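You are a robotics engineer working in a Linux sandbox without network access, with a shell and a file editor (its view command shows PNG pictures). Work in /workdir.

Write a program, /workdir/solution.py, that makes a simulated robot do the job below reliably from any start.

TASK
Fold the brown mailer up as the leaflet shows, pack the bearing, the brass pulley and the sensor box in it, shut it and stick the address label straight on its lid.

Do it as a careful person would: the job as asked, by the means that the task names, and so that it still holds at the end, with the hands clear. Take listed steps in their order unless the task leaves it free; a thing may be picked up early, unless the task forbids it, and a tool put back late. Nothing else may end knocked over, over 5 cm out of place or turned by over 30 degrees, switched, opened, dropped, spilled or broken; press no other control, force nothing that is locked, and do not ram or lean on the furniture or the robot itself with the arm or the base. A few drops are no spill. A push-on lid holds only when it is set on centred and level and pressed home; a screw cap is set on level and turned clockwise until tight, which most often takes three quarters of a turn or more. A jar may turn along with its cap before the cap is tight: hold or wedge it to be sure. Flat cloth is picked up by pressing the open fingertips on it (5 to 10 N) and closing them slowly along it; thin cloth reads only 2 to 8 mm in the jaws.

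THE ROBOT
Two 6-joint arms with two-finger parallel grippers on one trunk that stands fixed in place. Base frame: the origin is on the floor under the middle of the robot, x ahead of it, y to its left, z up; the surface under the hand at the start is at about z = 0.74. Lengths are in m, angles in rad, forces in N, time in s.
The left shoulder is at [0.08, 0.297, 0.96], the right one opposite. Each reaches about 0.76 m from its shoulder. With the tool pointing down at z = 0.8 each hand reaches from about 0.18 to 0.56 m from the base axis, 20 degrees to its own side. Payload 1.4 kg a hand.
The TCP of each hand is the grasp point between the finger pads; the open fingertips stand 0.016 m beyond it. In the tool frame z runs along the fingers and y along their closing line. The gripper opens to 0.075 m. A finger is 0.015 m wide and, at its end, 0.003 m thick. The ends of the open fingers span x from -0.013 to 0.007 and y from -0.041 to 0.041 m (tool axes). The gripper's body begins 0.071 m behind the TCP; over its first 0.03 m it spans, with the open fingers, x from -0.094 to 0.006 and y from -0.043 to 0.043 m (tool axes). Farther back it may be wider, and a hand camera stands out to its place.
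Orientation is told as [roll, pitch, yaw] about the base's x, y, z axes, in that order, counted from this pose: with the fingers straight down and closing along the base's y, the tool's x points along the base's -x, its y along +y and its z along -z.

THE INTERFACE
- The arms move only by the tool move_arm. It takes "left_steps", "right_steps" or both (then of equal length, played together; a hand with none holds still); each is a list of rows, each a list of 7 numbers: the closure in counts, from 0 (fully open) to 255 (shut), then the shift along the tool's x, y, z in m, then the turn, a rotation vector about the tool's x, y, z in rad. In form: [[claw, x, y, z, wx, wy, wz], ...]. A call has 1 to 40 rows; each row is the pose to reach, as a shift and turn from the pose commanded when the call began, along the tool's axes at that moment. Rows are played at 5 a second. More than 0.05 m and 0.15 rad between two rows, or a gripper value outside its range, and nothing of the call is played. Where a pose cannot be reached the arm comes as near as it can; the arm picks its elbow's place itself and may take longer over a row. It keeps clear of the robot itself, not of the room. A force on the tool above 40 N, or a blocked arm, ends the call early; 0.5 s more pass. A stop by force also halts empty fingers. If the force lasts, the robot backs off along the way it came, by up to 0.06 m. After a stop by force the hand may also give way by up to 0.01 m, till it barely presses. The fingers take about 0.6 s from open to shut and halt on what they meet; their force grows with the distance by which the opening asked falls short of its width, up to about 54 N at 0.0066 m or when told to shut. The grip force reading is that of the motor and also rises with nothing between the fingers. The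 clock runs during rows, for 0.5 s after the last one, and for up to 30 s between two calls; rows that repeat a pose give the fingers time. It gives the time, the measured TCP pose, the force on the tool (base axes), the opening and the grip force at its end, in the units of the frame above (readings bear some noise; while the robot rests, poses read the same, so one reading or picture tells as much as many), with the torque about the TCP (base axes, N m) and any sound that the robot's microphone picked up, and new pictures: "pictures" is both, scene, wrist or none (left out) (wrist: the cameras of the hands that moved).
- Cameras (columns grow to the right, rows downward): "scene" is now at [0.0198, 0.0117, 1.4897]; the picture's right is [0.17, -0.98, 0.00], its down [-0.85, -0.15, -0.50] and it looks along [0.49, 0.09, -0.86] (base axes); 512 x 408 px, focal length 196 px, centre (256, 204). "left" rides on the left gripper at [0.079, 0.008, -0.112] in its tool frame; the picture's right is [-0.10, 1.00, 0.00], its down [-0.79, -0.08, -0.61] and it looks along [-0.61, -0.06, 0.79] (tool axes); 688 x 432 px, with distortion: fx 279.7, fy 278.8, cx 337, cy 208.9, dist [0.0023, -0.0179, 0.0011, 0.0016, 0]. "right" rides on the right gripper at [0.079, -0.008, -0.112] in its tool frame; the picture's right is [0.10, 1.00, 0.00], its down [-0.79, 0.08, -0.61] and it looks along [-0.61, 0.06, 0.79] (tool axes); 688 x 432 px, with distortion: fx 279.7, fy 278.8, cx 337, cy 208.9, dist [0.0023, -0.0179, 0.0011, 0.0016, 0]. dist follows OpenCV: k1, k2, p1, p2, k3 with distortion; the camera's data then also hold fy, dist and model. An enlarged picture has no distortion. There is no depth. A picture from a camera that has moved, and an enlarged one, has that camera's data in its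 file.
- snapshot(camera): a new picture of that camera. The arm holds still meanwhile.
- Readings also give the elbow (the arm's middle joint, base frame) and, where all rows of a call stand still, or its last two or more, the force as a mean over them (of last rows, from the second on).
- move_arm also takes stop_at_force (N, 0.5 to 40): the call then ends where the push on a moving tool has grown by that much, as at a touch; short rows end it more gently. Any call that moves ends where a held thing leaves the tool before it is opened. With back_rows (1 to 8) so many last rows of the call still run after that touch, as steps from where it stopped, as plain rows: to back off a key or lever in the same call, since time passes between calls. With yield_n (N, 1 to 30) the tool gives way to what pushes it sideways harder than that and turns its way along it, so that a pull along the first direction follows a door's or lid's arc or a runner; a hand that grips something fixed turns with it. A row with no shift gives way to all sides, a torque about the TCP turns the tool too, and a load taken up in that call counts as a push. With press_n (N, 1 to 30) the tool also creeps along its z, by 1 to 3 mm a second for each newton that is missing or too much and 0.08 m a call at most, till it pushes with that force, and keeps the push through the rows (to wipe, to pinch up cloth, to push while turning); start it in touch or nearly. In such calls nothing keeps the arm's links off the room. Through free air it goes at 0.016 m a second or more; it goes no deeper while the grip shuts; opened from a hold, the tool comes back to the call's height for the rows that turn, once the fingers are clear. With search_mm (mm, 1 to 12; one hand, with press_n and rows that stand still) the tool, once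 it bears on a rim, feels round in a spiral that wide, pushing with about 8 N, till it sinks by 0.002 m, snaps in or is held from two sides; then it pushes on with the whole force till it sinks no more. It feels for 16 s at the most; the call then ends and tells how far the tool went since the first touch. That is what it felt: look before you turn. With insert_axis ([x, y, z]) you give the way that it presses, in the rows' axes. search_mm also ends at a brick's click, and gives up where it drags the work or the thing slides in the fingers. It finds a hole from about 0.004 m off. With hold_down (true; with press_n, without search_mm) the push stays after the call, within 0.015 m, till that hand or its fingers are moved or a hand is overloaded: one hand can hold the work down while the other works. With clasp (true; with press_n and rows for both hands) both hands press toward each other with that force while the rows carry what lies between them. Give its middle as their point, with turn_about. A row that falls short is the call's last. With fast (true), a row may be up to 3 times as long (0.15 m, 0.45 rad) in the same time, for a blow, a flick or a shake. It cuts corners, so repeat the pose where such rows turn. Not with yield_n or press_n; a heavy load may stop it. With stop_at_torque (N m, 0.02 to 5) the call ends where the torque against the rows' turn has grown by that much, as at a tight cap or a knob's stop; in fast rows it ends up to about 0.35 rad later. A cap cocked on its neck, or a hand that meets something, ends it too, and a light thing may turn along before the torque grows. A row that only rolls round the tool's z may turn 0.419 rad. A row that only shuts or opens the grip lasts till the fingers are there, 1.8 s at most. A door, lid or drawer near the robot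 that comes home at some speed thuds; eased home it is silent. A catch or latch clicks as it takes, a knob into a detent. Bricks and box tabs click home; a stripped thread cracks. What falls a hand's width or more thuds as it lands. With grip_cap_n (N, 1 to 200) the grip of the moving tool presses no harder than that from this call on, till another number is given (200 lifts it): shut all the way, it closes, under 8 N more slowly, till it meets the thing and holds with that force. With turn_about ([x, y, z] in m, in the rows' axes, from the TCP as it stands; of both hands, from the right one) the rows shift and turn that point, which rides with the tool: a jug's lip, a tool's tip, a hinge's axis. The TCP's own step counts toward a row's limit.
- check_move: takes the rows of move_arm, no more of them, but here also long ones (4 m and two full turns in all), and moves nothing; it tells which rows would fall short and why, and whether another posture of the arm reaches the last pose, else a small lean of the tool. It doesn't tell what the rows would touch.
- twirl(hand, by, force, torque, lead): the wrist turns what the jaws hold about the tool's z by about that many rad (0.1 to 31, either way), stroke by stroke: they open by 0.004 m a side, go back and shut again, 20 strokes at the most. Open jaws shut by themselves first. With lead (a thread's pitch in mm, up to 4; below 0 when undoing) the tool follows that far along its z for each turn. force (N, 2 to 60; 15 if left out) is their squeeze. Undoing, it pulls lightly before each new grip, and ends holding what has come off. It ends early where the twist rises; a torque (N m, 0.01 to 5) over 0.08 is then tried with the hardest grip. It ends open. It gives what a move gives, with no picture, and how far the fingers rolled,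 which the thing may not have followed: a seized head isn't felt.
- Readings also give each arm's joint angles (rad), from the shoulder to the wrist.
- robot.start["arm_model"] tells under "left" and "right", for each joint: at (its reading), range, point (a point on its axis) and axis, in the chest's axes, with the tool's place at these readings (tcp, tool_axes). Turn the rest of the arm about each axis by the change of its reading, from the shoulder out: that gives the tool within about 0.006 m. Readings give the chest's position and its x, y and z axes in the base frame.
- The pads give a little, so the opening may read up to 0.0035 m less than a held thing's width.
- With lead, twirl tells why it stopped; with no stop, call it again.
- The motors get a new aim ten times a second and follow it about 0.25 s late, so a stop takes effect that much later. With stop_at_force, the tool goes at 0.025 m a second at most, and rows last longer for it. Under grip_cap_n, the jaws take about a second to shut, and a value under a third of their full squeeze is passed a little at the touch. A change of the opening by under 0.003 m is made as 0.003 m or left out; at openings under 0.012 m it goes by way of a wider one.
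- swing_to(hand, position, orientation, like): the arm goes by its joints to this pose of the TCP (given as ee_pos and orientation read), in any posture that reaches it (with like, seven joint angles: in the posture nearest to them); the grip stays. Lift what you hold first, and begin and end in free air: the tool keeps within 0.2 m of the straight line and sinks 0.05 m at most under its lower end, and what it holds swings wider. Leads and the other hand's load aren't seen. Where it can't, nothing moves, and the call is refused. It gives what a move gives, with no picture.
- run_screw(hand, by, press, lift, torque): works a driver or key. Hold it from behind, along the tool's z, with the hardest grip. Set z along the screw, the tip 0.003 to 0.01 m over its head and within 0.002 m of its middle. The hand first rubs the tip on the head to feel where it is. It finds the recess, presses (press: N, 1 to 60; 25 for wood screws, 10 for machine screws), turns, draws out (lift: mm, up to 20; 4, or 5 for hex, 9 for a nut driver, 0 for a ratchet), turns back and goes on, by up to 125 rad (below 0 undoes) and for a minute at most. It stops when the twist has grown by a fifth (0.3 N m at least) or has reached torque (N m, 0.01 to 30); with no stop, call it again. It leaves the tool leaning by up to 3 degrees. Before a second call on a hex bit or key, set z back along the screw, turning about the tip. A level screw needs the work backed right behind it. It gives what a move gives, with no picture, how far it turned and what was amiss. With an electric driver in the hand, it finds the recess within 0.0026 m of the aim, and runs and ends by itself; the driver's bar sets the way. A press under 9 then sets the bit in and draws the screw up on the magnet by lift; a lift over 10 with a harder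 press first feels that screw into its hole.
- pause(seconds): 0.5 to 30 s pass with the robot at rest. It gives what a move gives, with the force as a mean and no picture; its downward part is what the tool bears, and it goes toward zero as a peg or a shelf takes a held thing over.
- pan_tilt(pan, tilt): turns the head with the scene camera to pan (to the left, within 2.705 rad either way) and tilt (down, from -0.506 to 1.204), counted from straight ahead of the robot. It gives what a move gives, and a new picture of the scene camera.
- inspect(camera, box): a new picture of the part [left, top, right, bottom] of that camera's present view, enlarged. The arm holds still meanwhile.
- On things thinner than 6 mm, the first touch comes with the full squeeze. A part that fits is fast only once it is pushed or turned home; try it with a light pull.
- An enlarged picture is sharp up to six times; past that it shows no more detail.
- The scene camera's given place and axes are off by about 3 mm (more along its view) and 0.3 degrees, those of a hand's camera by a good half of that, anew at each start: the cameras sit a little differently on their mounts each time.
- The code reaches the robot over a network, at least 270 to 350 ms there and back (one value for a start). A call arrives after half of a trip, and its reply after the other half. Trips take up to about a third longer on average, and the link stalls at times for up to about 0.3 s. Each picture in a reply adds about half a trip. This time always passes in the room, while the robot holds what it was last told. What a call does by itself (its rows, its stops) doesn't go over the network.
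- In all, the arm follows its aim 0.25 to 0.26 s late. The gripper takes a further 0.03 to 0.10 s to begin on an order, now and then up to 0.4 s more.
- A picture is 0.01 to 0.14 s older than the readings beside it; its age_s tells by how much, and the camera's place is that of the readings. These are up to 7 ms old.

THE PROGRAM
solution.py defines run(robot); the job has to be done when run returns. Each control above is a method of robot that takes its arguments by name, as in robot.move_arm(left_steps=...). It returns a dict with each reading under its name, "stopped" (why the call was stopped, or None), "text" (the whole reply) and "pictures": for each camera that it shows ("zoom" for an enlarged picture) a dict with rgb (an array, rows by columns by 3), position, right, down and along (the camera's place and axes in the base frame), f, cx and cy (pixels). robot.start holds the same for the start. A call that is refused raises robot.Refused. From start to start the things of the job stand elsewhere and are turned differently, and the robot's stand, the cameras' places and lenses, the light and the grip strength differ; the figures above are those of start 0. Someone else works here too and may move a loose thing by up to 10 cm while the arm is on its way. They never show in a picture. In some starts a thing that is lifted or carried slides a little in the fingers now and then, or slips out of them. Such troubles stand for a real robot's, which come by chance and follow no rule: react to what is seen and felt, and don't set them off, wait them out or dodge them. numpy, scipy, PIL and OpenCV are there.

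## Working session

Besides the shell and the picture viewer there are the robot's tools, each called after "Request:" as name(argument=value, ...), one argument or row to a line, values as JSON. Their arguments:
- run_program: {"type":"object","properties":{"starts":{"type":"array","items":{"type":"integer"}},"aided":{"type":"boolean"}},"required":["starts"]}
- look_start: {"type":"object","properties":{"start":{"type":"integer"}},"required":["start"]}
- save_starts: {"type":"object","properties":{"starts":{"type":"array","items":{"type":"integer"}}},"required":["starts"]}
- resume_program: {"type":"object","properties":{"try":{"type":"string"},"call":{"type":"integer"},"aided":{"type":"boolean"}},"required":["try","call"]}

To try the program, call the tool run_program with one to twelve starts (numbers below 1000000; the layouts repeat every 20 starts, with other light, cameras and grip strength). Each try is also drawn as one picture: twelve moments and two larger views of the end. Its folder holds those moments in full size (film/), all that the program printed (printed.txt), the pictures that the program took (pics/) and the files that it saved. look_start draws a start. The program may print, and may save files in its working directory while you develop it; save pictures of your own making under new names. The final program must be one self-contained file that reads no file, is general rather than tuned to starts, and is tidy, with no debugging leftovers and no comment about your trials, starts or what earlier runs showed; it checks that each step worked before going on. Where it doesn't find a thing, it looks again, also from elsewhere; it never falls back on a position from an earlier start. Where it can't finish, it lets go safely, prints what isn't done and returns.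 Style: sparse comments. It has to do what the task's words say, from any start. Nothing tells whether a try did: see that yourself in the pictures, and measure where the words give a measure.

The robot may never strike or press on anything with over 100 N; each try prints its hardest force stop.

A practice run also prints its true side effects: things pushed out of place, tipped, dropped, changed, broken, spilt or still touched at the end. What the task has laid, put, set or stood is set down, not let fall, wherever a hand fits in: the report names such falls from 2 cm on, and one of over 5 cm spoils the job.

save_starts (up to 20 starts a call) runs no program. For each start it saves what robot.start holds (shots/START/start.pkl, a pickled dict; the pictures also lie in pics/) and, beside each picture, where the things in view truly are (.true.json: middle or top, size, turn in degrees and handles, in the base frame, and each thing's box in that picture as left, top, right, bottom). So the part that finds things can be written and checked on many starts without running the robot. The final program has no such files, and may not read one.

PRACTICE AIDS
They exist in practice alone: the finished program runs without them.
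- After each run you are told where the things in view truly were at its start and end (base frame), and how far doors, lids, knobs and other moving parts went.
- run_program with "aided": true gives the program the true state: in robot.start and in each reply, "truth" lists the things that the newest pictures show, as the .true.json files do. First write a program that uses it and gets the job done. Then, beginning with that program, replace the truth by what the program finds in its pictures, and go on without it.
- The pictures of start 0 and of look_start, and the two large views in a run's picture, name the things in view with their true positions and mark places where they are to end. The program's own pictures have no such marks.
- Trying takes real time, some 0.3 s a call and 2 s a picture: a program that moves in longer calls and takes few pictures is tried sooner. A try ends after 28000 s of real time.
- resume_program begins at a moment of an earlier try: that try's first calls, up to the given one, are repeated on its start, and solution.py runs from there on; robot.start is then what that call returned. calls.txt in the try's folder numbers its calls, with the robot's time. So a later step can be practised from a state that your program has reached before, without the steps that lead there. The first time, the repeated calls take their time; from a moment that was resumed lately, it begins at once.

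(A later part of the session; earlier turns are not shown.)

```bash
cd /workdir; cat src/e_job.py | head -330
```

```text
# ---------------------------------------------------------------- the job

STANDING = {'front': 76, 'back': 86}
FORMED = {'front': 90, 'back': 89, 'front ear': 90, 'back ear': 90, 'outer': 90, 'top': 90, 'inner': 90}
SURE = {'bearing': 0.62, 'pulley': 0.76, 'sensor box': 0.68, 'label': 0.75}


class Job(Folder):
    def __init__(self, robot):
        super().__init__(Arms(robot), None)
        self.robot, self.cal = robot, Calibration(self.arms)
        self.folds, self.things = {}, {}

    def travel(self, ends, height=0.11, **options):
        solids = self.solids(*SHAPES) + self.standing() if 'label' in self.things else []
        self.arms.go({h: route(h, self.arms.aim[h], a, height, solids) + [a] for h, a in ends.items()}, 0.047, 0.143, **options)
        self.arms.reseat(*ends)

    def solids(self, *but):
        label = self.things['label']
        return [self.leaflet, Solid(label.at(0, 31), label.yaw, (60, 70), 0, 76)] + [
            self.things[name] for name in SHAPES if name in self.things and name not in but]

    # ---- looking

    def look(self, *free):
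        """Finds the mailer again; gives the share of its outline that was seen."""
        view = self.eye.zoom(self.box.at(0, 30, 20), 0.24)
        box = search_mailer(view, self.box, self.folds, 0.11, 30)
        folds = scan_folds(view, box, self.folds, free)
        if any(abs(folds[name] - self.folds.get(name, 0)) > 15 for name in free):
            box = search_mailer(view, self.box, folds, 0.11, 30)
            folds = scan_folds(view, box, folds, free)
        box, folds, seen = fit_mailer(view, box, folds, free)
        self.note_look(box, folds, seen, free)
        if seen > 0.25:
            self.box, self.folds = box, folds
        return seen

    def seek(self, view, name, centre, reach, packed=False):
        turning = name not in ('bearing', 'pulley')
        place = spot(view, name, centre, reach, 0.002, np.arange(0, 360, 10 if turning else 360) * DEG, packed)[1]
        score, place = spot(view, name, place.centre, 0.008, 0.0007, place.yaw + (np.arange(-7, 8) * DEG if turning else np.zeros(1)), packed)
        return score, Part(name, place.centre, place.yaw) if name in SHAPES else place

    def search(self, names):
        """The best matches for these things on the table; one near the thing's last place is trusted more."""
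        best = dict.fromkeys(names, (0, None))
        for name in self.things.keys() & names:
            centre = self.things[name].centre
            score, place = self.seek(self.eye.zoom(centre, 0.1), name, centre, 0.02)
            best[name] = score + 0.1, place
        for x, y, radius in ((0.45, 0.24, 0.29), (0.45, -0.26, 0.29), (0.33, 0.25, 0.2), (0.6, 0.25, 0.2), (0.45, 0, 0.2), (0.42, 0.47, 0.2)):
            missing = [name for name in names if best[name][0] < SURE[name] + 0.06]
            if missing:
                view = self.eye.zoom(np.array([x, y, TABLE]), radius)
            for name in missing:
                best[name] = max(best[name], self.seek(view, name, np.array([x, y]), radius), key=lambda b: b[0])
        return best

    def find(self, *names):
        """Finds these things, if need be with the hands swung farther out of the way."""
        best = self.search(names)
        if any(best[name][0] < SURE[name] for name in names):
            self.travel(WIDE, 0.2)
            best = self.search(names)
            self.travel(PARK, 0.2)
        for name, (score, place) in best.items():
            self.note_thing(name, score, place)
            if score < SURE[name] - 0.05:
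                raise Failed(f'the {name} cannot be found')
            self.things[name] = place

    def survey(self):
        self.travel(PARK, 0.2)
        self.eye = Eye(self.robot)
        wide = self.eye.wide
        self.find_mailer()
        foot = find_leaflet(wide)
        self.leaflet = Solid(foot.at(0, 40), foot.yaw, (195, 40), 0, 300)
        self.front = table_edge(wide, np.array([0.42, 0, TABLE]), -X)[0]
        self.left = table_edge(wide, np.array([0.42, 0.3, TABLE]), Y)[1]
        self.find(*SURE)

    def calibrate(self, poses):
        """Shows the flat blank to both hand cameras; the pictures count only if it has stayed where it was."""
        A, box, shots = self.arms, self.box, []
        x, y = np.clip(box.at(0, 50)[:2], (0.33, -0.1), (0.41, 0.1))
        for dx, dy, z, yaw, lean in poses:
            aims = {h: Aim([x + dx, y + dy * s, TABLE + z], tool(-yaw * DEG * s, Y * s, lean * DEG), OPEN) for h, s in SIDE.items()}
            A.go({h: [a] for h, a in aims.items()}, 0.045, pictures='wrist')
            views = {h: View(A.reply['pictures'][h]) for h in HANDS}
            shots += [(self.cal.mount(h, view), view) for h, view in views.items()]
        self.watch_blank()
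        if np.linalg.norm(self.box.at(0, 200) - box.at(0, 200)) + np.linalg.norm(self.box.centre - box.centre) < 0.006:
            for shot in shots:
                self.cal.add(*shot, box)
            A.aim = {h: Aim(*A.pose(h), OPEN) for h in HANDS}

    def measure_arms(self):
        usual = [(0, 0.10, 0.13, 20, 9), (0, 0.13, 0.12, 70, 0), (-0.03, 0.11, 0.15, 45, 9)]
        other = [(0.02, 0.10, 0.15, 30, 0), (-0.03, 0.14, 0.13, 60, 9), (-0.04, 0.09, 0.12, 5, 9)]
        for poses in (usual, other, usual):
            self.calibrate(poses)
            if min(map(self.cal.count, HANDS)) >= 2:
                return
        raise Failed('the hand cameras do not see the flat mailer')

    # ---- making room

    def choose_places(self):
        """Where the mailer is to lie for each run of steps, and what that leaves of the table."""
        F, fixed = Folder, self.solids(*SHAPES)
        sides = {h: [(F.ears, h), (F.upright, h), (F.side_top, h), (F.side_wall, h), (F.side_down, h)] for h in HANDS}
        self.walls = Rehearsal({}, 0.075, (F.front_wall, 'right'), (F.front_over, 'right'), (F.back_wall, 'right'))
        runs = {'walls': (self.walls, 0.36, 0.03, (0, -8, 8, 16, 24)),
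                'right': (Rehearsal(STANDING, 0.085, (F.steady, 'left'), *sides['right']), 0.405, 0.03, (0,)),
                'left': (Rehearsal(STANDING, 0.085, (F.hold_side, 'right'), *sides['left']), 0.405, -0.01, (0,))}
        self.places, self.space = {}, {}
        for name, (run, *near) in runs.items():
            self.places[name], self.space[name] = run.best_place(*near, fixed, self.front, self.arms)
        self.places['lid'] = Box((0.41, 0.015), -90 * DEG)
        goal = self.places['walls'].at(*MIDDLE)
        self.pivot = max((goal + d for d in grid(0.08, 0.01).reshape(-1, 3) if (goal + d)[0] > self.front + 0.1),
                         key=lambda p: min(SWEEP + 0.01, *(s.beside(p) for s in fixed)) - np.linalg.norm(p - goal) / 10)
        path = self.blank_path(wrap(self.places['walls'].yaw - self.box.yaw), True)
        self.busy = np.vstack([moved(self.places[name], runs[name][0].cloud) for name in runs]
                              + [moved(box, rim_points({})) for box in path])

    def packing_room(self, name, parts):
        """The room for taking this part as packing needs it, with those that are packed later still there."""
        box, part, order = self.places['lid'], parts[name], list(PACKING)
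        solids = [parts[other] for other in order[order.index(name) + 1:] if other in parts] + self.solids(*SHAPES)
        space = part.best_grip(solids + [Solid(box.at(0, 15), box.yaw, (140, 75), 0, 260)], PACKING[name][:1])[0]
        return min(space, part.centre[1] - box.centre[1] - 0.2, part.distance(self.busy) - 0.015)

    def parking_spot(self, name, grip, stay):
        """A part's place out of the way, and the grip's yaw there."""
        others, options = self.solids(name), []
        for x, y in itertools.product(np.arange(max(0.3, self.front + 0.05), 0.57, 0.02), np.arange(0.3, min(self.left - 0.055, 0.47), 0.02)):
            part = Part(name, (x, y))
            free = min(min(s.beside(part.centre) for s in others) - 0.06, part.distance(self.busy) - 0.015)
            options.append((min(free, 0.025) - abs(x - {'bearing': 0.38, 'pulley': 0.44, 'sensor box': 0.5}[name]) / 15 - y / 25, x, y))
        best = (-np.inf, None, None)
        for _, x, y in sorted(options, reverse=True)[:25]:
            yaws = np.array([0, 20, -20, 45, -45, 90, -90, 180, 160, 200]) * DEG
            space, yaw = max((min(0.012, room('left', Part(name, (x, y)).grip(yaw, *grip[1:]), others)) - k / 1e4, yaw) for k, yaw in enumerate(yaws))
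            parts = {**stay, name: Part(name, (x, y), yaw)}
            best = max(best, (min([space] + [self.packing_room(n, parts) for n in parts]), parts[name], yaw), key=lambda b: b[0])
            if best[0] > 0.009:
                break
        return best[1:]

    def fetch(self, name, leans, askew=False):
        """Takes the part with the left hand and lifts it; gives the grip."""
        A, h, near = self.arms, 'left', 0.018
        for _ in range(6):
            part = self.things[name]
            space, (yaw, *grip) = part.best_grip(self.solids(name) + self.standing(), leans, askew)
            self.travel({h: part.grip(yaw, *grip, 0.055), 'right': PARK['right']}, 0.055)
            A.settle(h, within=0.003, tries=1)
            score, seen = self.seek(self.cal.correct(h, View(self.robot.snapshot(camera=h)['pictures'][h])), name, part.centre, 0.035)
            self.note_thing(name, score, seen, 'space %.0f grip %s' % (space * 1000, np.round([yaw / DEG, *grip], 2)))
            turned = 0 if part.round else wrap(seen.yaw - part.yaw, np.pi)
            if score > 0.45 and np.linalg.norm(seen.centre - part.centre) < near and abs(turned) < 0.2:
                a = seen.grip(yaw + turned, *grip)
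                A.go({h: [a.but(Z * 0.032)]})
                A.settle(h, tries=1)
                A.go({h: [a]}, step=0.012)
                A.settle(h, tries=1)
                A.go({h: [a.but(gap=0)] * 7}, grip_cap_n=40 if part.round else 25)
                self.note('shut', h)
                A.go({h: [a.but(Z * 0.036, gap=0)]}, step=0.012)
                A.settle(h, within=0.003)
                self.note('lifted', h)
                if self.holds(part):
                    return (yaw, *grip)
                A.go({h: [a.but(Z * 0.004, gap=0)] + [a.but(Z * 0.004)] * 3 + [a.but(Z * 0.06)]}, step=0.015)
            self.travel({h: PARK[h]})
            self.find(name)
            near = 0.036 if np.linalg.norm(self.things[name].centre - part.centre) < 0.005 else 0.018
        raise Failed(f'the {name} cannot be picked up')

    def holds(self, part):
        return -0.008 < self.arms.gap('left') - part.width < 0.004

    def standing(self):
        box, lid = Solid(self.box.centre, self.box.yaw, (90, 55), 0, 57), Solid(self.box.at(0, 53), self.box.yaw, (122, 4), 0, 210)
        return [] if self.folds.get('back', 0) < 45 else [box] if self.folds.get('lid', 0) > 60 else [box, lid]

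    def park(self, name, stay):
        """Sets a part aside where packing can take it."""
        A, h = self.arms, 'left'
        grip = self.fetch(name, (15, 0, 28, 42, 52, -12, -25), True)
        part, yaw = self.parking_spot(name, grip, stay)

        def at(z, gap=0):
            return part.grip(yaw, *grip[1:3], gap, z * MM)

        self.travel({h: at(36)}, 0.04, resume=0)
        A.settle(h, within=0.003, tries=1)
        held, wide = self.holds(part), min(OPEN, part.width + 0.02)
        self.note('parked %s %s' % (np.round(part.centre[:2], 2), held), h)
        A.go({h: [at(z) for z in (25, 14, 8, 4, 0, -3, -6, -6)] + [at(-3, wide)] * 4 + [at(20, wide), at(55, wide)]})
        self.things[name] = part

    def clear_table(self):
        for _ in range(4):
            parts = {name: self.things[name] for name in PACKING}
            stay = {name: part for name, part in parts.items() if self.packing_room(name, parts) > 0.004}
            if len(stay) == len(parts):
                return
            while len(stay) < len(parts):
                name = max((n for n in parts if n not in stay), key=lambda n: min(0.008, parts[n].best_grip(self.solids(n), (15, 42, -25))[0]) + parts[n].centre[1] / 100)
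                self.park(name, stay)
                stay[name] = self.things[name]
            self.watch_blank()
            self.find(*PACKING)
            if all(np.linalg.norm(self.things[name].centre - stay[name].centre) < 0.015 for name in stay):
                return

    def blank_path(self, turn, last):
        """Places of the blank as it is turned by this much, and taken to where it is folded if that is the last turn."""
        goal = self.places['walls']
        stops = [self.box]
        if abs(turn) > 20 * DEG or not last:
            stops += [Box(self.pivot - Box((0, 0), yaw).at(*MIDDLE), yaw) for yaw in self.box.yaw + turn * np.array([0.1, 0.9 if last else 1])]
        stops += [Box(goal.centre, self.box.yaw + turn)] if last else []
        path = [self.box]
        for a, b in zip(stops, stops[1:]):
            far = np.linalg.norm(b.at(*MIDDLE) - a.at(*MIDDLE)) + 0.16 * abs(b.yaw - a.yaw)
            path += [between(a, b, t) for t in span(0, 1, 0.06 / (far + 1e-6))[1:]]
        return path

    def best_slide(self):
        """The room, the cage and the path for the next slide of the blank; a large turn may be made in parts."""
        turn, best = wrap(self.places['walls'].yaw - self.box.yaw), (-np.inf, None, None)
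        for part in [turn] + [np.sign(turn) * a * DEG for a in (95, 70, 45, 20, 0) if a * DEG < abs(turn) - 0.2]:
            path = self.blank_path(part, part == turn)
            if best[0] < 0.008 and (abs(part) > 0.3 or part == turn or np.linalg.norm(self.pivot - self.box.at(*MIDDLE)) > 0.05):
                best = max(best, (*best_cage(path, self.solids(), self.front), path), key=lambda b: b[0])
        return best

    def slide_blank(self):
        """Cages the blank between two fingertips and slides it toward its place."""
        A, (score, cage, path) = self.arms, self.best_slide()
        if cage is None:
            raise Failed('the flat mailer cannot be slid into place')
        self.note('cage %.0f turn %.0f of %.0f %s' % (score * 1000, (path[-1].yaw - path[0].yaw) / DEG, wrap(self.places['walls'].yaw - self.box.yaw) / DEG, [(c[0][0][:2], c[1]) for c in cage.values()]))

        rise = dict.fromkeys(HANDS, 0.0)

        def tip(h, box, out=0.0, push=(0, 0, 0)):
            (at, outward), pose = cage[h]
            return fingertip(h, box.at(*at + out * outward), *pose).but(Z * rise[h] * (1 - 0.6 * path.index(box) / len(path)), push=push)

        def squeeze(h, box):
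            return 1.5 * unit(tip(OTHER[h], box).p - tip(h, box).p) - 3 * Z

        above = {h: tip(h, path[0], 20) for h in HANDS}
        self.travel({h: a.but(Z * 0.025) for h, a in above.items()})
        A.settle(*HANDS, within=0.002)
        A.go({h: [a.but(Z * z * MM) for z in (15, 10, 6, 3, 0, -3)] + [a.but(push=-Z * f) for f in (2, 3.5, 3.5)] for h, a in above.items()})
        self.note('landed', *HANDS)
        rise = {h: np.clip(A.pose(h)[0][2] - a.p[2], -0.008, 0.008) for h, a in above.items()}
        A.go({h: [tip(h, path[0], out, squeeze(h, path[0]) - 1.5 * path[0].R @ cage[h][0][1]) for out in (17, 10, 4, 0, 0)] for h in HANDS})
        self.note('seated', *HANDS)
        ways = {h: [tip(h, b, 0, squeeze(h, b) + 1.8 * units(tip(h, b).p - tip(h, a).p)) for a, b in zip(path, path[1:])] for h in HANDS}
        if A.go({h: way + way[-1:] for h, way in ways.items()}, step=0.018, resume=0):
            self.note('slid', *HANDS)
            A.go({h: [A.aim[h].but(0.8 * np.clip(A.aim[h].p - A.pose(h)[0], -0.015, 0.015) * (1, 1, 0))] * 2 for h in HANDS}, resume=0)
            self.note('trimmed', *HANDS)
        out = {h: MM * path[-1].R @ cage[h][0][1] for h in HANDS}
        ends = {h: A.aim[h].but(p=A.pose(h)[0], push=0 * Z) for h in HANDS}
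        A.go({h: [a.but(out[h] * k + Z * z * MM) for k, z in ((4, -2), (10, 2), (14, 6), (16, 14), (16, 40))] for h, a in ends.items()})
        self.box = path[-1]

    def find_mailer(self):
        """Searches the whole table for the flat blank, if need be with the hands swung farther out of the way."""
        for hands in (WIDE, PARK):
            self.box = search_mailer(self.eye.zoom(np.array([0.42, 0, TABLE]), 0.6), Box((0.42, 0), 0), {}, 0.3, 180)
            if self.look() > 0.25:
                self.eye.gauge(self.box)
                if self.look() > 0.4:
                    return
            self.travel(hands, 0.2)
        raise Failed('the flat mailer cannot be found')

    def watch_blank(self):
        self.travel(PARK)
        if self.look() < 0.4:
            self.find_mailer()

    def in_place(self, slack):
        goal = self.places['walls']
        if np.linalg.norm(self.box.centre - goal.centre) > 0.035 or abs(wrap(self.box.yaw - goal.yaw)) > 10 * DEG:
            return False
        space = min(self.walls.clearance(self.box, self.solids(), self.front), self.walls.freedom(self.box, self.arms))
        self.note('space %.0f' % (space * 1000))
        return space > min(0.008, self.space['walls'] - 0.003) - slack * MM

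    def place_blank(self, slack=0):
        for attempt in range(7):
            if self.in_place(slack + attempt):
                return
            self.slide_blank()
            self.watch_blank()
        raise Failed('the flat mailer cannot be slid into place')

    def refine_arms(self):
        """Measures the arms once more, low down where they are to work."""
        shots = len(self.cal.shots)
        for _ in range(2):
            if len(self.cal.shots) == shots:
                self.calibrate([(-0.02, 0.10, 0.07, 5, 9), (-0.04, 0.13, 0.05, 50, 22), (0.02, 0.14, 0.06, 80, 8)])
                self.place_blank(2)

    # ---- folding

    def stand_aside(self, *hands):
        self.arms.go({h: self.clear(h, 0.02) + [self.aside(h)] for h in hands})
        self.arms.reseat(*hands)

    def raise_front(self):
        h = 'right'
        self.travel({h: self.aside(h) for h in HANDS})
        for _ in range(8):
            if self.look('front', 'right front ear') < 0.4 or self.folds['front'] < 12 and not self.in_place(7):
```

```bash
cd /workdir; cat src/e_job.py | tail -n +331; cat src/f_run.py; cat src/x_dbg.py
```

```text
                self.folds = {}
                self.watch_blank()
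                self.place_blank()
                self.travel({h: self.aside(h) for h in HANDS})
                continue
            if self.folds['front'] > 55:
                self.folds['front'] = 74
                return
            if self.folds['front'] < 12:
                self.front_wall(h, self.folds['right front ear'] < 22)
                self.folds.update({'front': 25, 'right front ear': 28})
            else:
                self.front_over(h)
                self.folds['front'] = 74
            self.arms.go({h: [self.aside(h)]})
            self.arms.reseat(h)
        raise Failed('the front wall does not stay up')

    def raise_back(self):
        for _ in range(2):
            self.back_wall('right')
            self.folds.update({'back': 86, 'right wing': 30})
            self.stand_aside(*HANDS)
            self.look('back', 'lid', 'right wing')
            if self.folds['back'] > 65:
                return
        raise Failed('the back wall does not stay up')

    def fold_ears(self, h):
        self.ears(h)
        self.folds.update({f'{h} front ear': 88, f'{h} back ear': 88})
        self.stand_aside(h)
        if f'{OTHER[h]} outer' not in self.folds:
            self.look('back', 'lid', f'{h} wing')
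            self.upright(h)
            self.stand_aside(h)
        self.look('back', 'lid', f'{h} wing')

    def fold_side(self, h):
        for thrust in (4.5, 5.5, 7, 5, 8):
            self.side_top(h, thrust)
            self.folds.update({f'{h} top': 55, f'{h} inner': 25})
            self.look(f'{h} top')
            if self.folds[f'{h} top'] > 30:
                break
        else:
            raise Failed('a side wall cannot be turned up')
        self.side_wall(h)
        self.side_down(h)
        self.folds.update({f'{h} outer': 90, f'{h} top': 90, f'{h} inner': 90})

    def take_front(self):
        self.steady('left', self.places['right'])
        self.folds['front'] = 88
        self.look('back', 'lid')

    def change_hands(self):
        self.let_go('left')
        self.look('back', 'lid')
        self.hold_side('right', self.places['left'])
        self.look('back', 'lid')

    def set_for_packing(self):
        self.stand_aside('left')
        self.hold_side('right', self.places['lid'])
        self.let_go('right')
        self.folds.update(FORMED)
        self.look('back', 'lid', 'left outer', 'right outer')

    # ---- packing

    def stow(self, name):
        """Takes the held part into the mailer and sets it down there."""
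        A, h, part = self.arms, 'left', self.things[name]
        lean, entry, *path, end = PACKING[name]

        def at(place, z, gap=0):
            return Part(name, self.box.at(*place)).grip(self.box.yaw + np.pi / 2, lean, 0, gap, CARD + z * MM)

        self.travel({h: at((-215, entry[1] - 18), 34)}, 0.04, resume=0)
        self.note('beside', h)
        if not self.holds(part):
            return
        self.look('lid')
        A.go({h: [at((-170, entry[1] - 18), 74), at((entry[0] - 20, entry[1] - 14), 74), at(entry, 66)]}, step=0.025, resume=0)
        A.settle(h)
        self.note('over', h)
        if self.holds(part):
            A.go({h: [at(entry, 12)]}, step=0.012)
            A.settle(h)
            A.go({h: [at(place, 12) for place in (*path, end, end)]}, step=0.008)
            self.note('there', h)
            A.go({h: [at(end, z) for z in (7, 3, 0, -3, -5, -5)]})
            self.note('down', h)
            wide = part.width + 0.008
            way = [at(end, -4, wide)] * 4 + [at(end, 14, wide), at((end[0] * 0.7, end[1] - 14), 40, wide), at((end[0] * 0.6, min(end[1], 0) - 30), 80, wide)]
            A.go({h: way}, step=0.015)

    def packed(self, name, centre, reach):
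        score, place = self.seek(self.eye.zoom(self.box.at(0, 0, 20), 0.12), name, centre, reach, True)
        self.note_thing(name, score, place, 'at %s' % np.round((place.centre - self.box.centre) @ self.box.R / MM)[:2])
        return score > 0.38 + 2 * (reach - 0.02) and (abs((place.centre - self.box.centre) @ self.box.R)[:2] < (0.075, 0.045)).all()

    def pack(self, name):
        for _ in range(4):
            self.fetch(name, PACKING[name][:1])
            self.stow(name)
            self.travel({'left': PARK['left']}, 0.07)
            self.look('lid')
            if self.packed(name, self.box.at(*PACKING[name][-1]), 0.02):
                break
            try:
                self.find(name)
            except Failed:
                if self.packed(name, self.box.centre, 0.06):
                    break
                raise
        else:
            raise Failed(f'the {name} cannot be packed')
        del self.things[name]

    # ---- the lid and the label

    def fold_wings(self):
        self.travel({h: self.aside(h) for h in HANDS})
        self.hold_lid('left')
        self.note('lid held', 'left')
        for _ in range(3):
            self.first_wing('right')
            self.folds.update({'right wing': 85, 'lid': 0})
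            self.look('right wing')
            if self.folds['right wing'] > 45:
                break
        self.last_wing('left')

    def lid_angle(self, h):
        """Looks at the lid from the side with a hand camera."""
        a = self.aim(h, (170, -10, 85), (90, 30, 0), 75)
        self.arms.go({h: [a.but(Z * 0.05), a, a]}, pictures='wrist')
        view = self.cal.correct(h, View(self.arms.reply['pictures'][h]))
        folds = scan_folds(view, self.box, self.folds, ['lid'])
        box, folds, seen = fit_mailer(view, self.box, folds, ['lid'])
        self.note_look(box, folds, seen, ['lid'])
        return folds['lid']

    def close_lid(self):
        h = 'right'
        self.shut(h)
        self.folds.update({'lid': 90, 'flap': 90, 'left wing': 90, 'right wing': 90})
        for least in (86, 80, 78):
            self.stand_aside(h)
            self.look()
            if self.lid_angle(h) >= least:
                return
            self.stand_aside(h)
            self.press_lid(h)
        raise Failed('the lid does not stay shut')

    def take_label(self):
        A, h = self.arms, 'right'

        def at(slope, back=0.0):
            a = on_label(label.at(0, -28, 74.5), label.v, slope, 28)
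            return a.but(-a.R[:, 2] * back)

        label = None
        for _ in range(3):
            self.travel(PARK)
            self.find('label')
            stayed, label = label and np.linalg.norm(label.centre - self.things['label'].centre) < 0.003, self.things['label']
            solids = self.standing() + [self.leaflet, Solid(label.at(0, 47), label.yaw, (60, 54), 0, 75)]
            slope = max(range(10, 46, 5), key=lambda t: min(0.006, room(h, at(t), solids), room(h, at(t, 0.035), solids)) - abs(t - 20) / 1e4)
            self.note('slope %d room %.0f' % (slope, 1000 * room(h, at(slope, 0.035), solids)))
            self.travel({h: at(slope, 0.035)}, 0.1)
            A.settle(h)
            score, seen = self.seek(self.eye.zoom(label.centre, 0.1), 'label', label.centre, 0.012)
            self.note_thing('label', score, seen)
            if stayed or score > 0.5 and np.linalg.norm(seen.centre - label.centre) < 0.004:
                break
        A.go({h: [at(slope)]}, step=0.012)
        A.settle(h)
        self.note('at label', h)
        held = at(slope).but(gap=0)
        A.go({h: [held] * 6}, grip_cap_n=20)
        A.go({h: [held.but(Z * 0.015)]}, step=0.005)
        A.go({h: [held.but(Z * 0.06 - label.v * 0.02)]}, step=0.01)
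        self.note('label up', h)

    def lay_label(self):
        """Lays the label's far end on the lid, pins it there and draws the fingers off; False if the jaws came empty."""
        A, h, o, way = self.arms, 'right', 'left', self.box.v
        far = self.box.at(18, 41, 54)

        def at(slope, gap=0, back=0):
            a = on_label(far + 0.069 * (np.sin(slope * DEG) * Z - np.cos(slope * DEG) * way) - way * back * MM, way, 24, gap)
            return a.but(-a.R[:, 1] * gap * MM / 2)

        self.travel({h: at(29).but(Z * 0.04)}, 0.12)
        A.go({h: [at(29).but(Z * 0.014)]})
        A.settle(h)
        view = self.eye.zoom(self.box.at(0, 0, 54), 0.1)
        bare = view.plan(view.brown, self.box.at(18, 25, 75), 0.008, 0.002).mean()
        self.note('bare %.2f' % bare)
        if bare > 0.3:
            return False
        A.go({h: [at(29), at(20), at(12), at(12)]}, step=0.005)
        self.note('label down', h)
        pin = self.aim(o, (-18, 22, 54), (90, 33, -5))
        self.travel({o: self.aim(o, (170, 45, 130), (90, 33, -5))})
        A.go({o: [pin.but(Z * z * MM) for z in (60, 22, 11, 7, 3.5, 0)] + [pin.but(push=-Z * f) for f in (1, 2, 4, 10)]})
        A.go({h: [at(12, 12)] * 4 + [at(12, 12, 40)]}, step=0.005)
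        self.note('label free', h, o)
        A.go({h: [at(12, 12, 45).but(self.box.u * 0.13 + Z * 0.03)]})
        self.travel({h: PARK[h].but(gap=0.012)})
        return True

    def rub_label(self):
        h, way = 'left', []
        for u, vs in ((-18, (22, 0, -16, -30)), (-1, (-30, -10, 12, 34)), (-35, (34, 12, -10, -30))):
            for v in vs:
                a = self.aim(h, (u, v, 54), (90, 30, -5))
                way += [a.but(Z * 0.012), a.but(Z * 0.003), a.but(push=-Z * 3), a.but(push=-Z * 6), a, a.but(Z * 0.012)]
        self.arms.go({h: self.clear(h, 0.012) + way})
        self.travel(PARK)
        self.look()
        score, place = self.seek(self.eye.zoom(self.box.at(0, 0, 54), 0.12), 'stuck label', self.box.centre, 0.06)
        self.note_thing('stuck label', score, place, 'at %s askew %.1f' % (np.round((place.centre - self.box.centre) @ self.box.R / MM)[:2], wrap(place.yaw - self.box.yaw) / DEG))
        if score < 0.5:
            raise Failed('the label is not seen on the lid')
        if abs(wrap(place.yaw - self.box.yaw, np.pi / 2)) > 8 * DEG:
            raise Failed('the label has stuck askew')

    # ---- the steps

    def lay_out(self):
        self.survey()
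        self.measure_arms()
        self.choose_places()
        self.clear_table()
        self.place_blank()
        self.refine_arms()

    def fold_up(self):
        self.raise_front()
        self.raise_back()
        self.take_front()
        self.fold_ears('right')
        self.fold_side('right')
        self.change_hands()
        self.fold_ears('left')
        self.fold_side('left')
        self.set_for_packing()

    def shut_up(self):
        self.fold_wings()
        self.flap('right')
        self.close_lid()

    def stick_label(self):
        self.shove(Box((0.45, 0.02), -90 * DEG))
        self.look()
        for _ in range(3):
            self.take_label()
            if self.lay_label():
                return self.rub_label()
        raise Failed('the label cannot be taken')

    def give_up(self):
        """Sets down a part that is being carried, lets go and draws the hands back."""
        A = self.arms
        for h in HANDS:
            a = A.aim[h].but(push=0 * Z, twist=0 * Z)
            if a.gap == 0 and A.gap(h) > 0.032:
                A.go({h: [a, a.but(Z * (TABLE - a.p[2]))]}, step=0.005, resume=0, stop_at_force=8)
            a = A.aim[h].but(push=0 * Z, twist=0 * Z)
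            wide = a.but(gap=min(OPEN, A.gap(h) + 0.02))
            A.go({h: [a] + [wide] * 4 + [wide.but(-a.R[:, 2] * 0.06)]}, resume=0, grip_cap_n=200)
        self.travel(PARK, 0.22)


def run(robot):
    job = Job(robot)
    steps = {'laying out the blank': job.lay_out, 'folding the mailer up': job.fold_up,
             **{f'packing the {name}': functools.partial(job.pack, name) for name in PACKING},
             'shutting the mailer': job.shut_up, 'sticking the label on': job.stick_label}
    for k, step in enumerate(steps.values()):
        try:
            step()
        except (Failed, robot.Refused, ValueError, cv2.error) as trouble:
            with contextlib.suppress(robot.Refused):
                job.give_up()
            print(f'Stopped: {trouble}. Not done: {", ".join(list(steps)[k:])}.')
            return
    print('The mailer is folded, packed, shut and labelled.')


import sys, time, pickle, glob, os, traceback
sys.stdout = open('log.txt', 'w', buffering=1)
np.set_printoptions(linewidth=200, suppress=True)
T0 = time.time()
DBG = {'truth': {}}
TNAME = {'bearing': 'bearing', 'pulley': 'brass pulley', 'sensor box': 'sensor box', 'label': 'address label', 'stuck label': 'address label'}


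def angles(r):
    ab = lambda n: ''.join(w[0] for w in n.replace('brown mailer ', '').split()) if n != 'brown mailer lid' else 'lid'
    o = ' '.join('%s=%s' % (ab(t['name']), round(t['now'], 1) if 0.25 < abs(t['now']) < 5 else round(t['now'])) for t in sorted(r.get('truth', []), key=lambda t: t['name']) if 'now' in t and abs(t['now']) > 1.9)
    return o


def truepose(r):
    T = {t['name'].replace('brown mailer ', ''): t for t in r.get('truth', [])}
    if 'brown mailer' in T:
        m = T['brown mailer']; a0 = m['yaw'] * DEG
        d = [wrap(np.arctan2(t['axis'][1], t['axis'][0]) - a0, np.pi / 2) for t in r['truth'] if 'axis' in t and abs(t['axis'][2]) < 0.05]
        d = [x for x in d if abs(x) < 0.03]
        return Box(m['centre'], a0 + (np.mean(d) if d else 0))
    a, b = T.get('left outer wall'), T.get('right outer wall')
    if a and b and abs(a['now'] - b['now']) < 5:
        d = np.subtract(b['centre'], a['centre']); return Box(np.add(a['centre'], b['centre']) / 2, np.arctan2(d[1], d[0]))


class Counted:
    def __init__(self, robot):
        self.r, self.n, self.last, self.seen = robot, 0, robot.start, robot.start
        self.start, self.Refused = robot.start, robot.Refused

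    def __getattr__(self, name):
        def call(**k):
            self.n += 1
            self.last = getattr(self.r, name)(**k)
            if self.last.get('pictures'): self.seen = self.last
            return self.last
        return call


def I(v): return ' '.join('%d' % round(x) for x in v)


def note(F, tag, *hands, look=None):
    A = F.arms
    if not isinstance(A, Arms): return
    o = '%3d [%.0f] %s:' % (A.robot.n, A.reply['time_s'], tag)
    for h in hands:
        p, R = A.pose(h); a = A.aim[h]; M = F.axes(h)
        o += ' %s(%s) e(%s) g%.0f F(%s)' % (h[0], I(M.T @ (p - F.box.centre) * 1000), I(M.T @ (p - a.p) * 1000), A.gap(h) * 1000, I(M.T @ A.force(h)))
    if 'click' in A.reply['text']: o += ' CLICK'
    if look is not None and PEEK and any(k in tag for k in PEEK):
        F.eye.zoom(F.box.centre + F.axes(hands[0]) @ [look[0] * 0.5, look[1] * 0.5, 30] * MM, 0.13); o += ' ' + angles(A.robot.last)
    print(o)


def note_look(F, box, folds, seen, free):
    t = truepose(F.robot.seen)
    e = '' if t is None else 'err(%s %.1f)' % (I((box.centre - t.centre)[:2] * 1000), wrap(box.yaw - t.yaw) / DEG)
    print('%3d look (%s %.0f) seen %.2f %s %s | %s' % (F.robot.n, I(box.centre[:2] * 1000), box.yaw / DEG, seen, e, ' '.join('%s=%.0f' % (k, folds[k]) for k in free), angles(F.robot.seen)))


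def note_thing(F, name, score, place, more=''):
    for t in F.robot.seen.get('truth', []): DBG['truth'][t['name']] = t
    t = DBG['truth'].get(TNAME[name])
    e = '' if t is None or place is None else 'err(%s%s) tilt %s' % (I((place.centre - t['centre'])[:2] * 1000), ' %.0f' % (wrap(place.yaw - t['yaw'] * DEG) / DEG) if name in ('label', 'sensor box', 'stuck label') else '', t['tilt'])
    print('%3d %s %.2f (%s) %s %s' % (F.robot.n, name, score, I(place.centre[:2] * 1000), e, more))


Folder.note, Job.note_look, Job.note_thing = note, note_look, note_thing
PEEK = ()


class Pk(pickle.Pickler):
    def persistent_id(self, o):
        if isinstance(o, Counted): return 'ROBOT'
        return o.__name__ if isinstance(o, type) and o.__module__ == Pk.__module__ else None

    def reducer_override(self, o):
        if type(o).__module__ == Pk.__module__ and not isinstance(o, (type, Counted)) and hasattr(o, '__dict__') and not callable(o):
            d = dict(vars(o))
            if isinstance(o, Arms): d['reply'] = None
            if isinstance(o, View): d = {k: v for k, v in d.items() if k not in ('rgb', 'warmth', 'brown')}
            return type(o).__new__, (type(o),), d
        return NotImplemented


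class Upk(pickle.Unpickler):
    def persistent_load(self, name):
        return DBG['robot'] if name == 'ROBOT' else globals()[name]


def staged(robot, stages, last=None):
    if ':' in last: last = dict(k.split(':') for k in last.split(',')).get(os.getcwd().split('start')[-1])
    robot = DBG['robot'] = Counted(robot)
    key = lambda r: np.r_[r['time_s'] / 200, r['left_ee_pos'], r['right_ee_pos']]
    names = [n for n, _ in stages]; k0 = 0
    try:
        if robot.start['time_s'] > 0:
            files = sorted(glob.glob('/workdir/runs/*_%s/state_*.pkl' % os.getcwd().split('_')[-1]), reverse=True)[:120]
            d, st = min(((np.linalg.norm(s[0] - key(robot.start)), s) for s in (Upk(open(f, 'rb')).load() for f in files)), key=lambda x: round(x[0], 4))
            print('resumed', st[1], 'mismatch %.4f' % d)
            _, done, robot.n, F = st
            F.arms.reply = robot.start
            k0 = names.index(done) + 1
        else:
            F = Job(robot)
        for name, fn in stages[k0:names.index(last) + 1 if last else None]:
            fn(F)
            if robot.last is not F.arms.reply: F.arms.reply = robot.pause(seconds=0.5)
            print('== %s: call %d sim %d real %d' % (name, robot.n, F.arms.reply['time_s'], time.time() - T0))
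            with open('state_%s.pkl' % name, 'wb') as f: Pk(f).dump((key(F.arms.reply), name, robot.n, F))
    except Failed as e:
        print('FAILED', e)
        F.give_up()
    except Exception:
        print(traceback.format_exc()[-900:])
    robot.pan_tilt(pan=2.5, tilt=-0.5)


def calnote(F):
    x = F.cal.x
    print('cal', [F.cal.count(h) for h in HANDS], np.round(x[:6] / DEG, 1), np.round(x[12:18] / DEG, 1), np.round(x[24:] * 1000, 1))


def placenote(F):
    print('places', {k: I([*b.centre[:2] * 1000, b.yaw / DEG]) for k, b in F.places.items()}, 'space', I([1000 * s for s in F.space.values()]), 'pivot', I(F.pivot[:2] * 1000), 'leaflet', I([*F.leaflet.at(0, -40)[:2] * 1000, F.leaflet.yaw / DEG]), 'edges', I([F.front * 1000, F.left * 1000]))


STAGES = [('survey', Job.survey), ('cal', lambda F: (F.measure_arms(), calnote(F))), ('plan', lambda F: (F.choose_places(), placenote(F))),
          ('clear', Job.clear_table), ('blank', Job.place_blank), ('cal2', lambda F: (F.refine_arms(), calnote(F))),
          ('front', Job.raise_front), ('back', Job.raise_back), ('take', Job.take_front), ('ears1', lambda F: F.fold_ears('right')), ('side1', lambda F: F.fold_side('right')),
          ('swap', Job.change_hands), ('ears2', lambda F: F.fold_ears('left')), ('side2', lambda F: F.fold_side('left')), ('set', Job.set_for_packing),
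          ('bearing', lambda F: F.pack('bearing')), ('pulley', lambda F: F.pack('pulley')), ('sensor', lambda F: F.pack('sensor box')),
          ('wings', Job.fold_wings), ('flap', lambda F: F.flap('right')), ('shut', Job.close_lid),
          ('label', Job.stick_label)]
```

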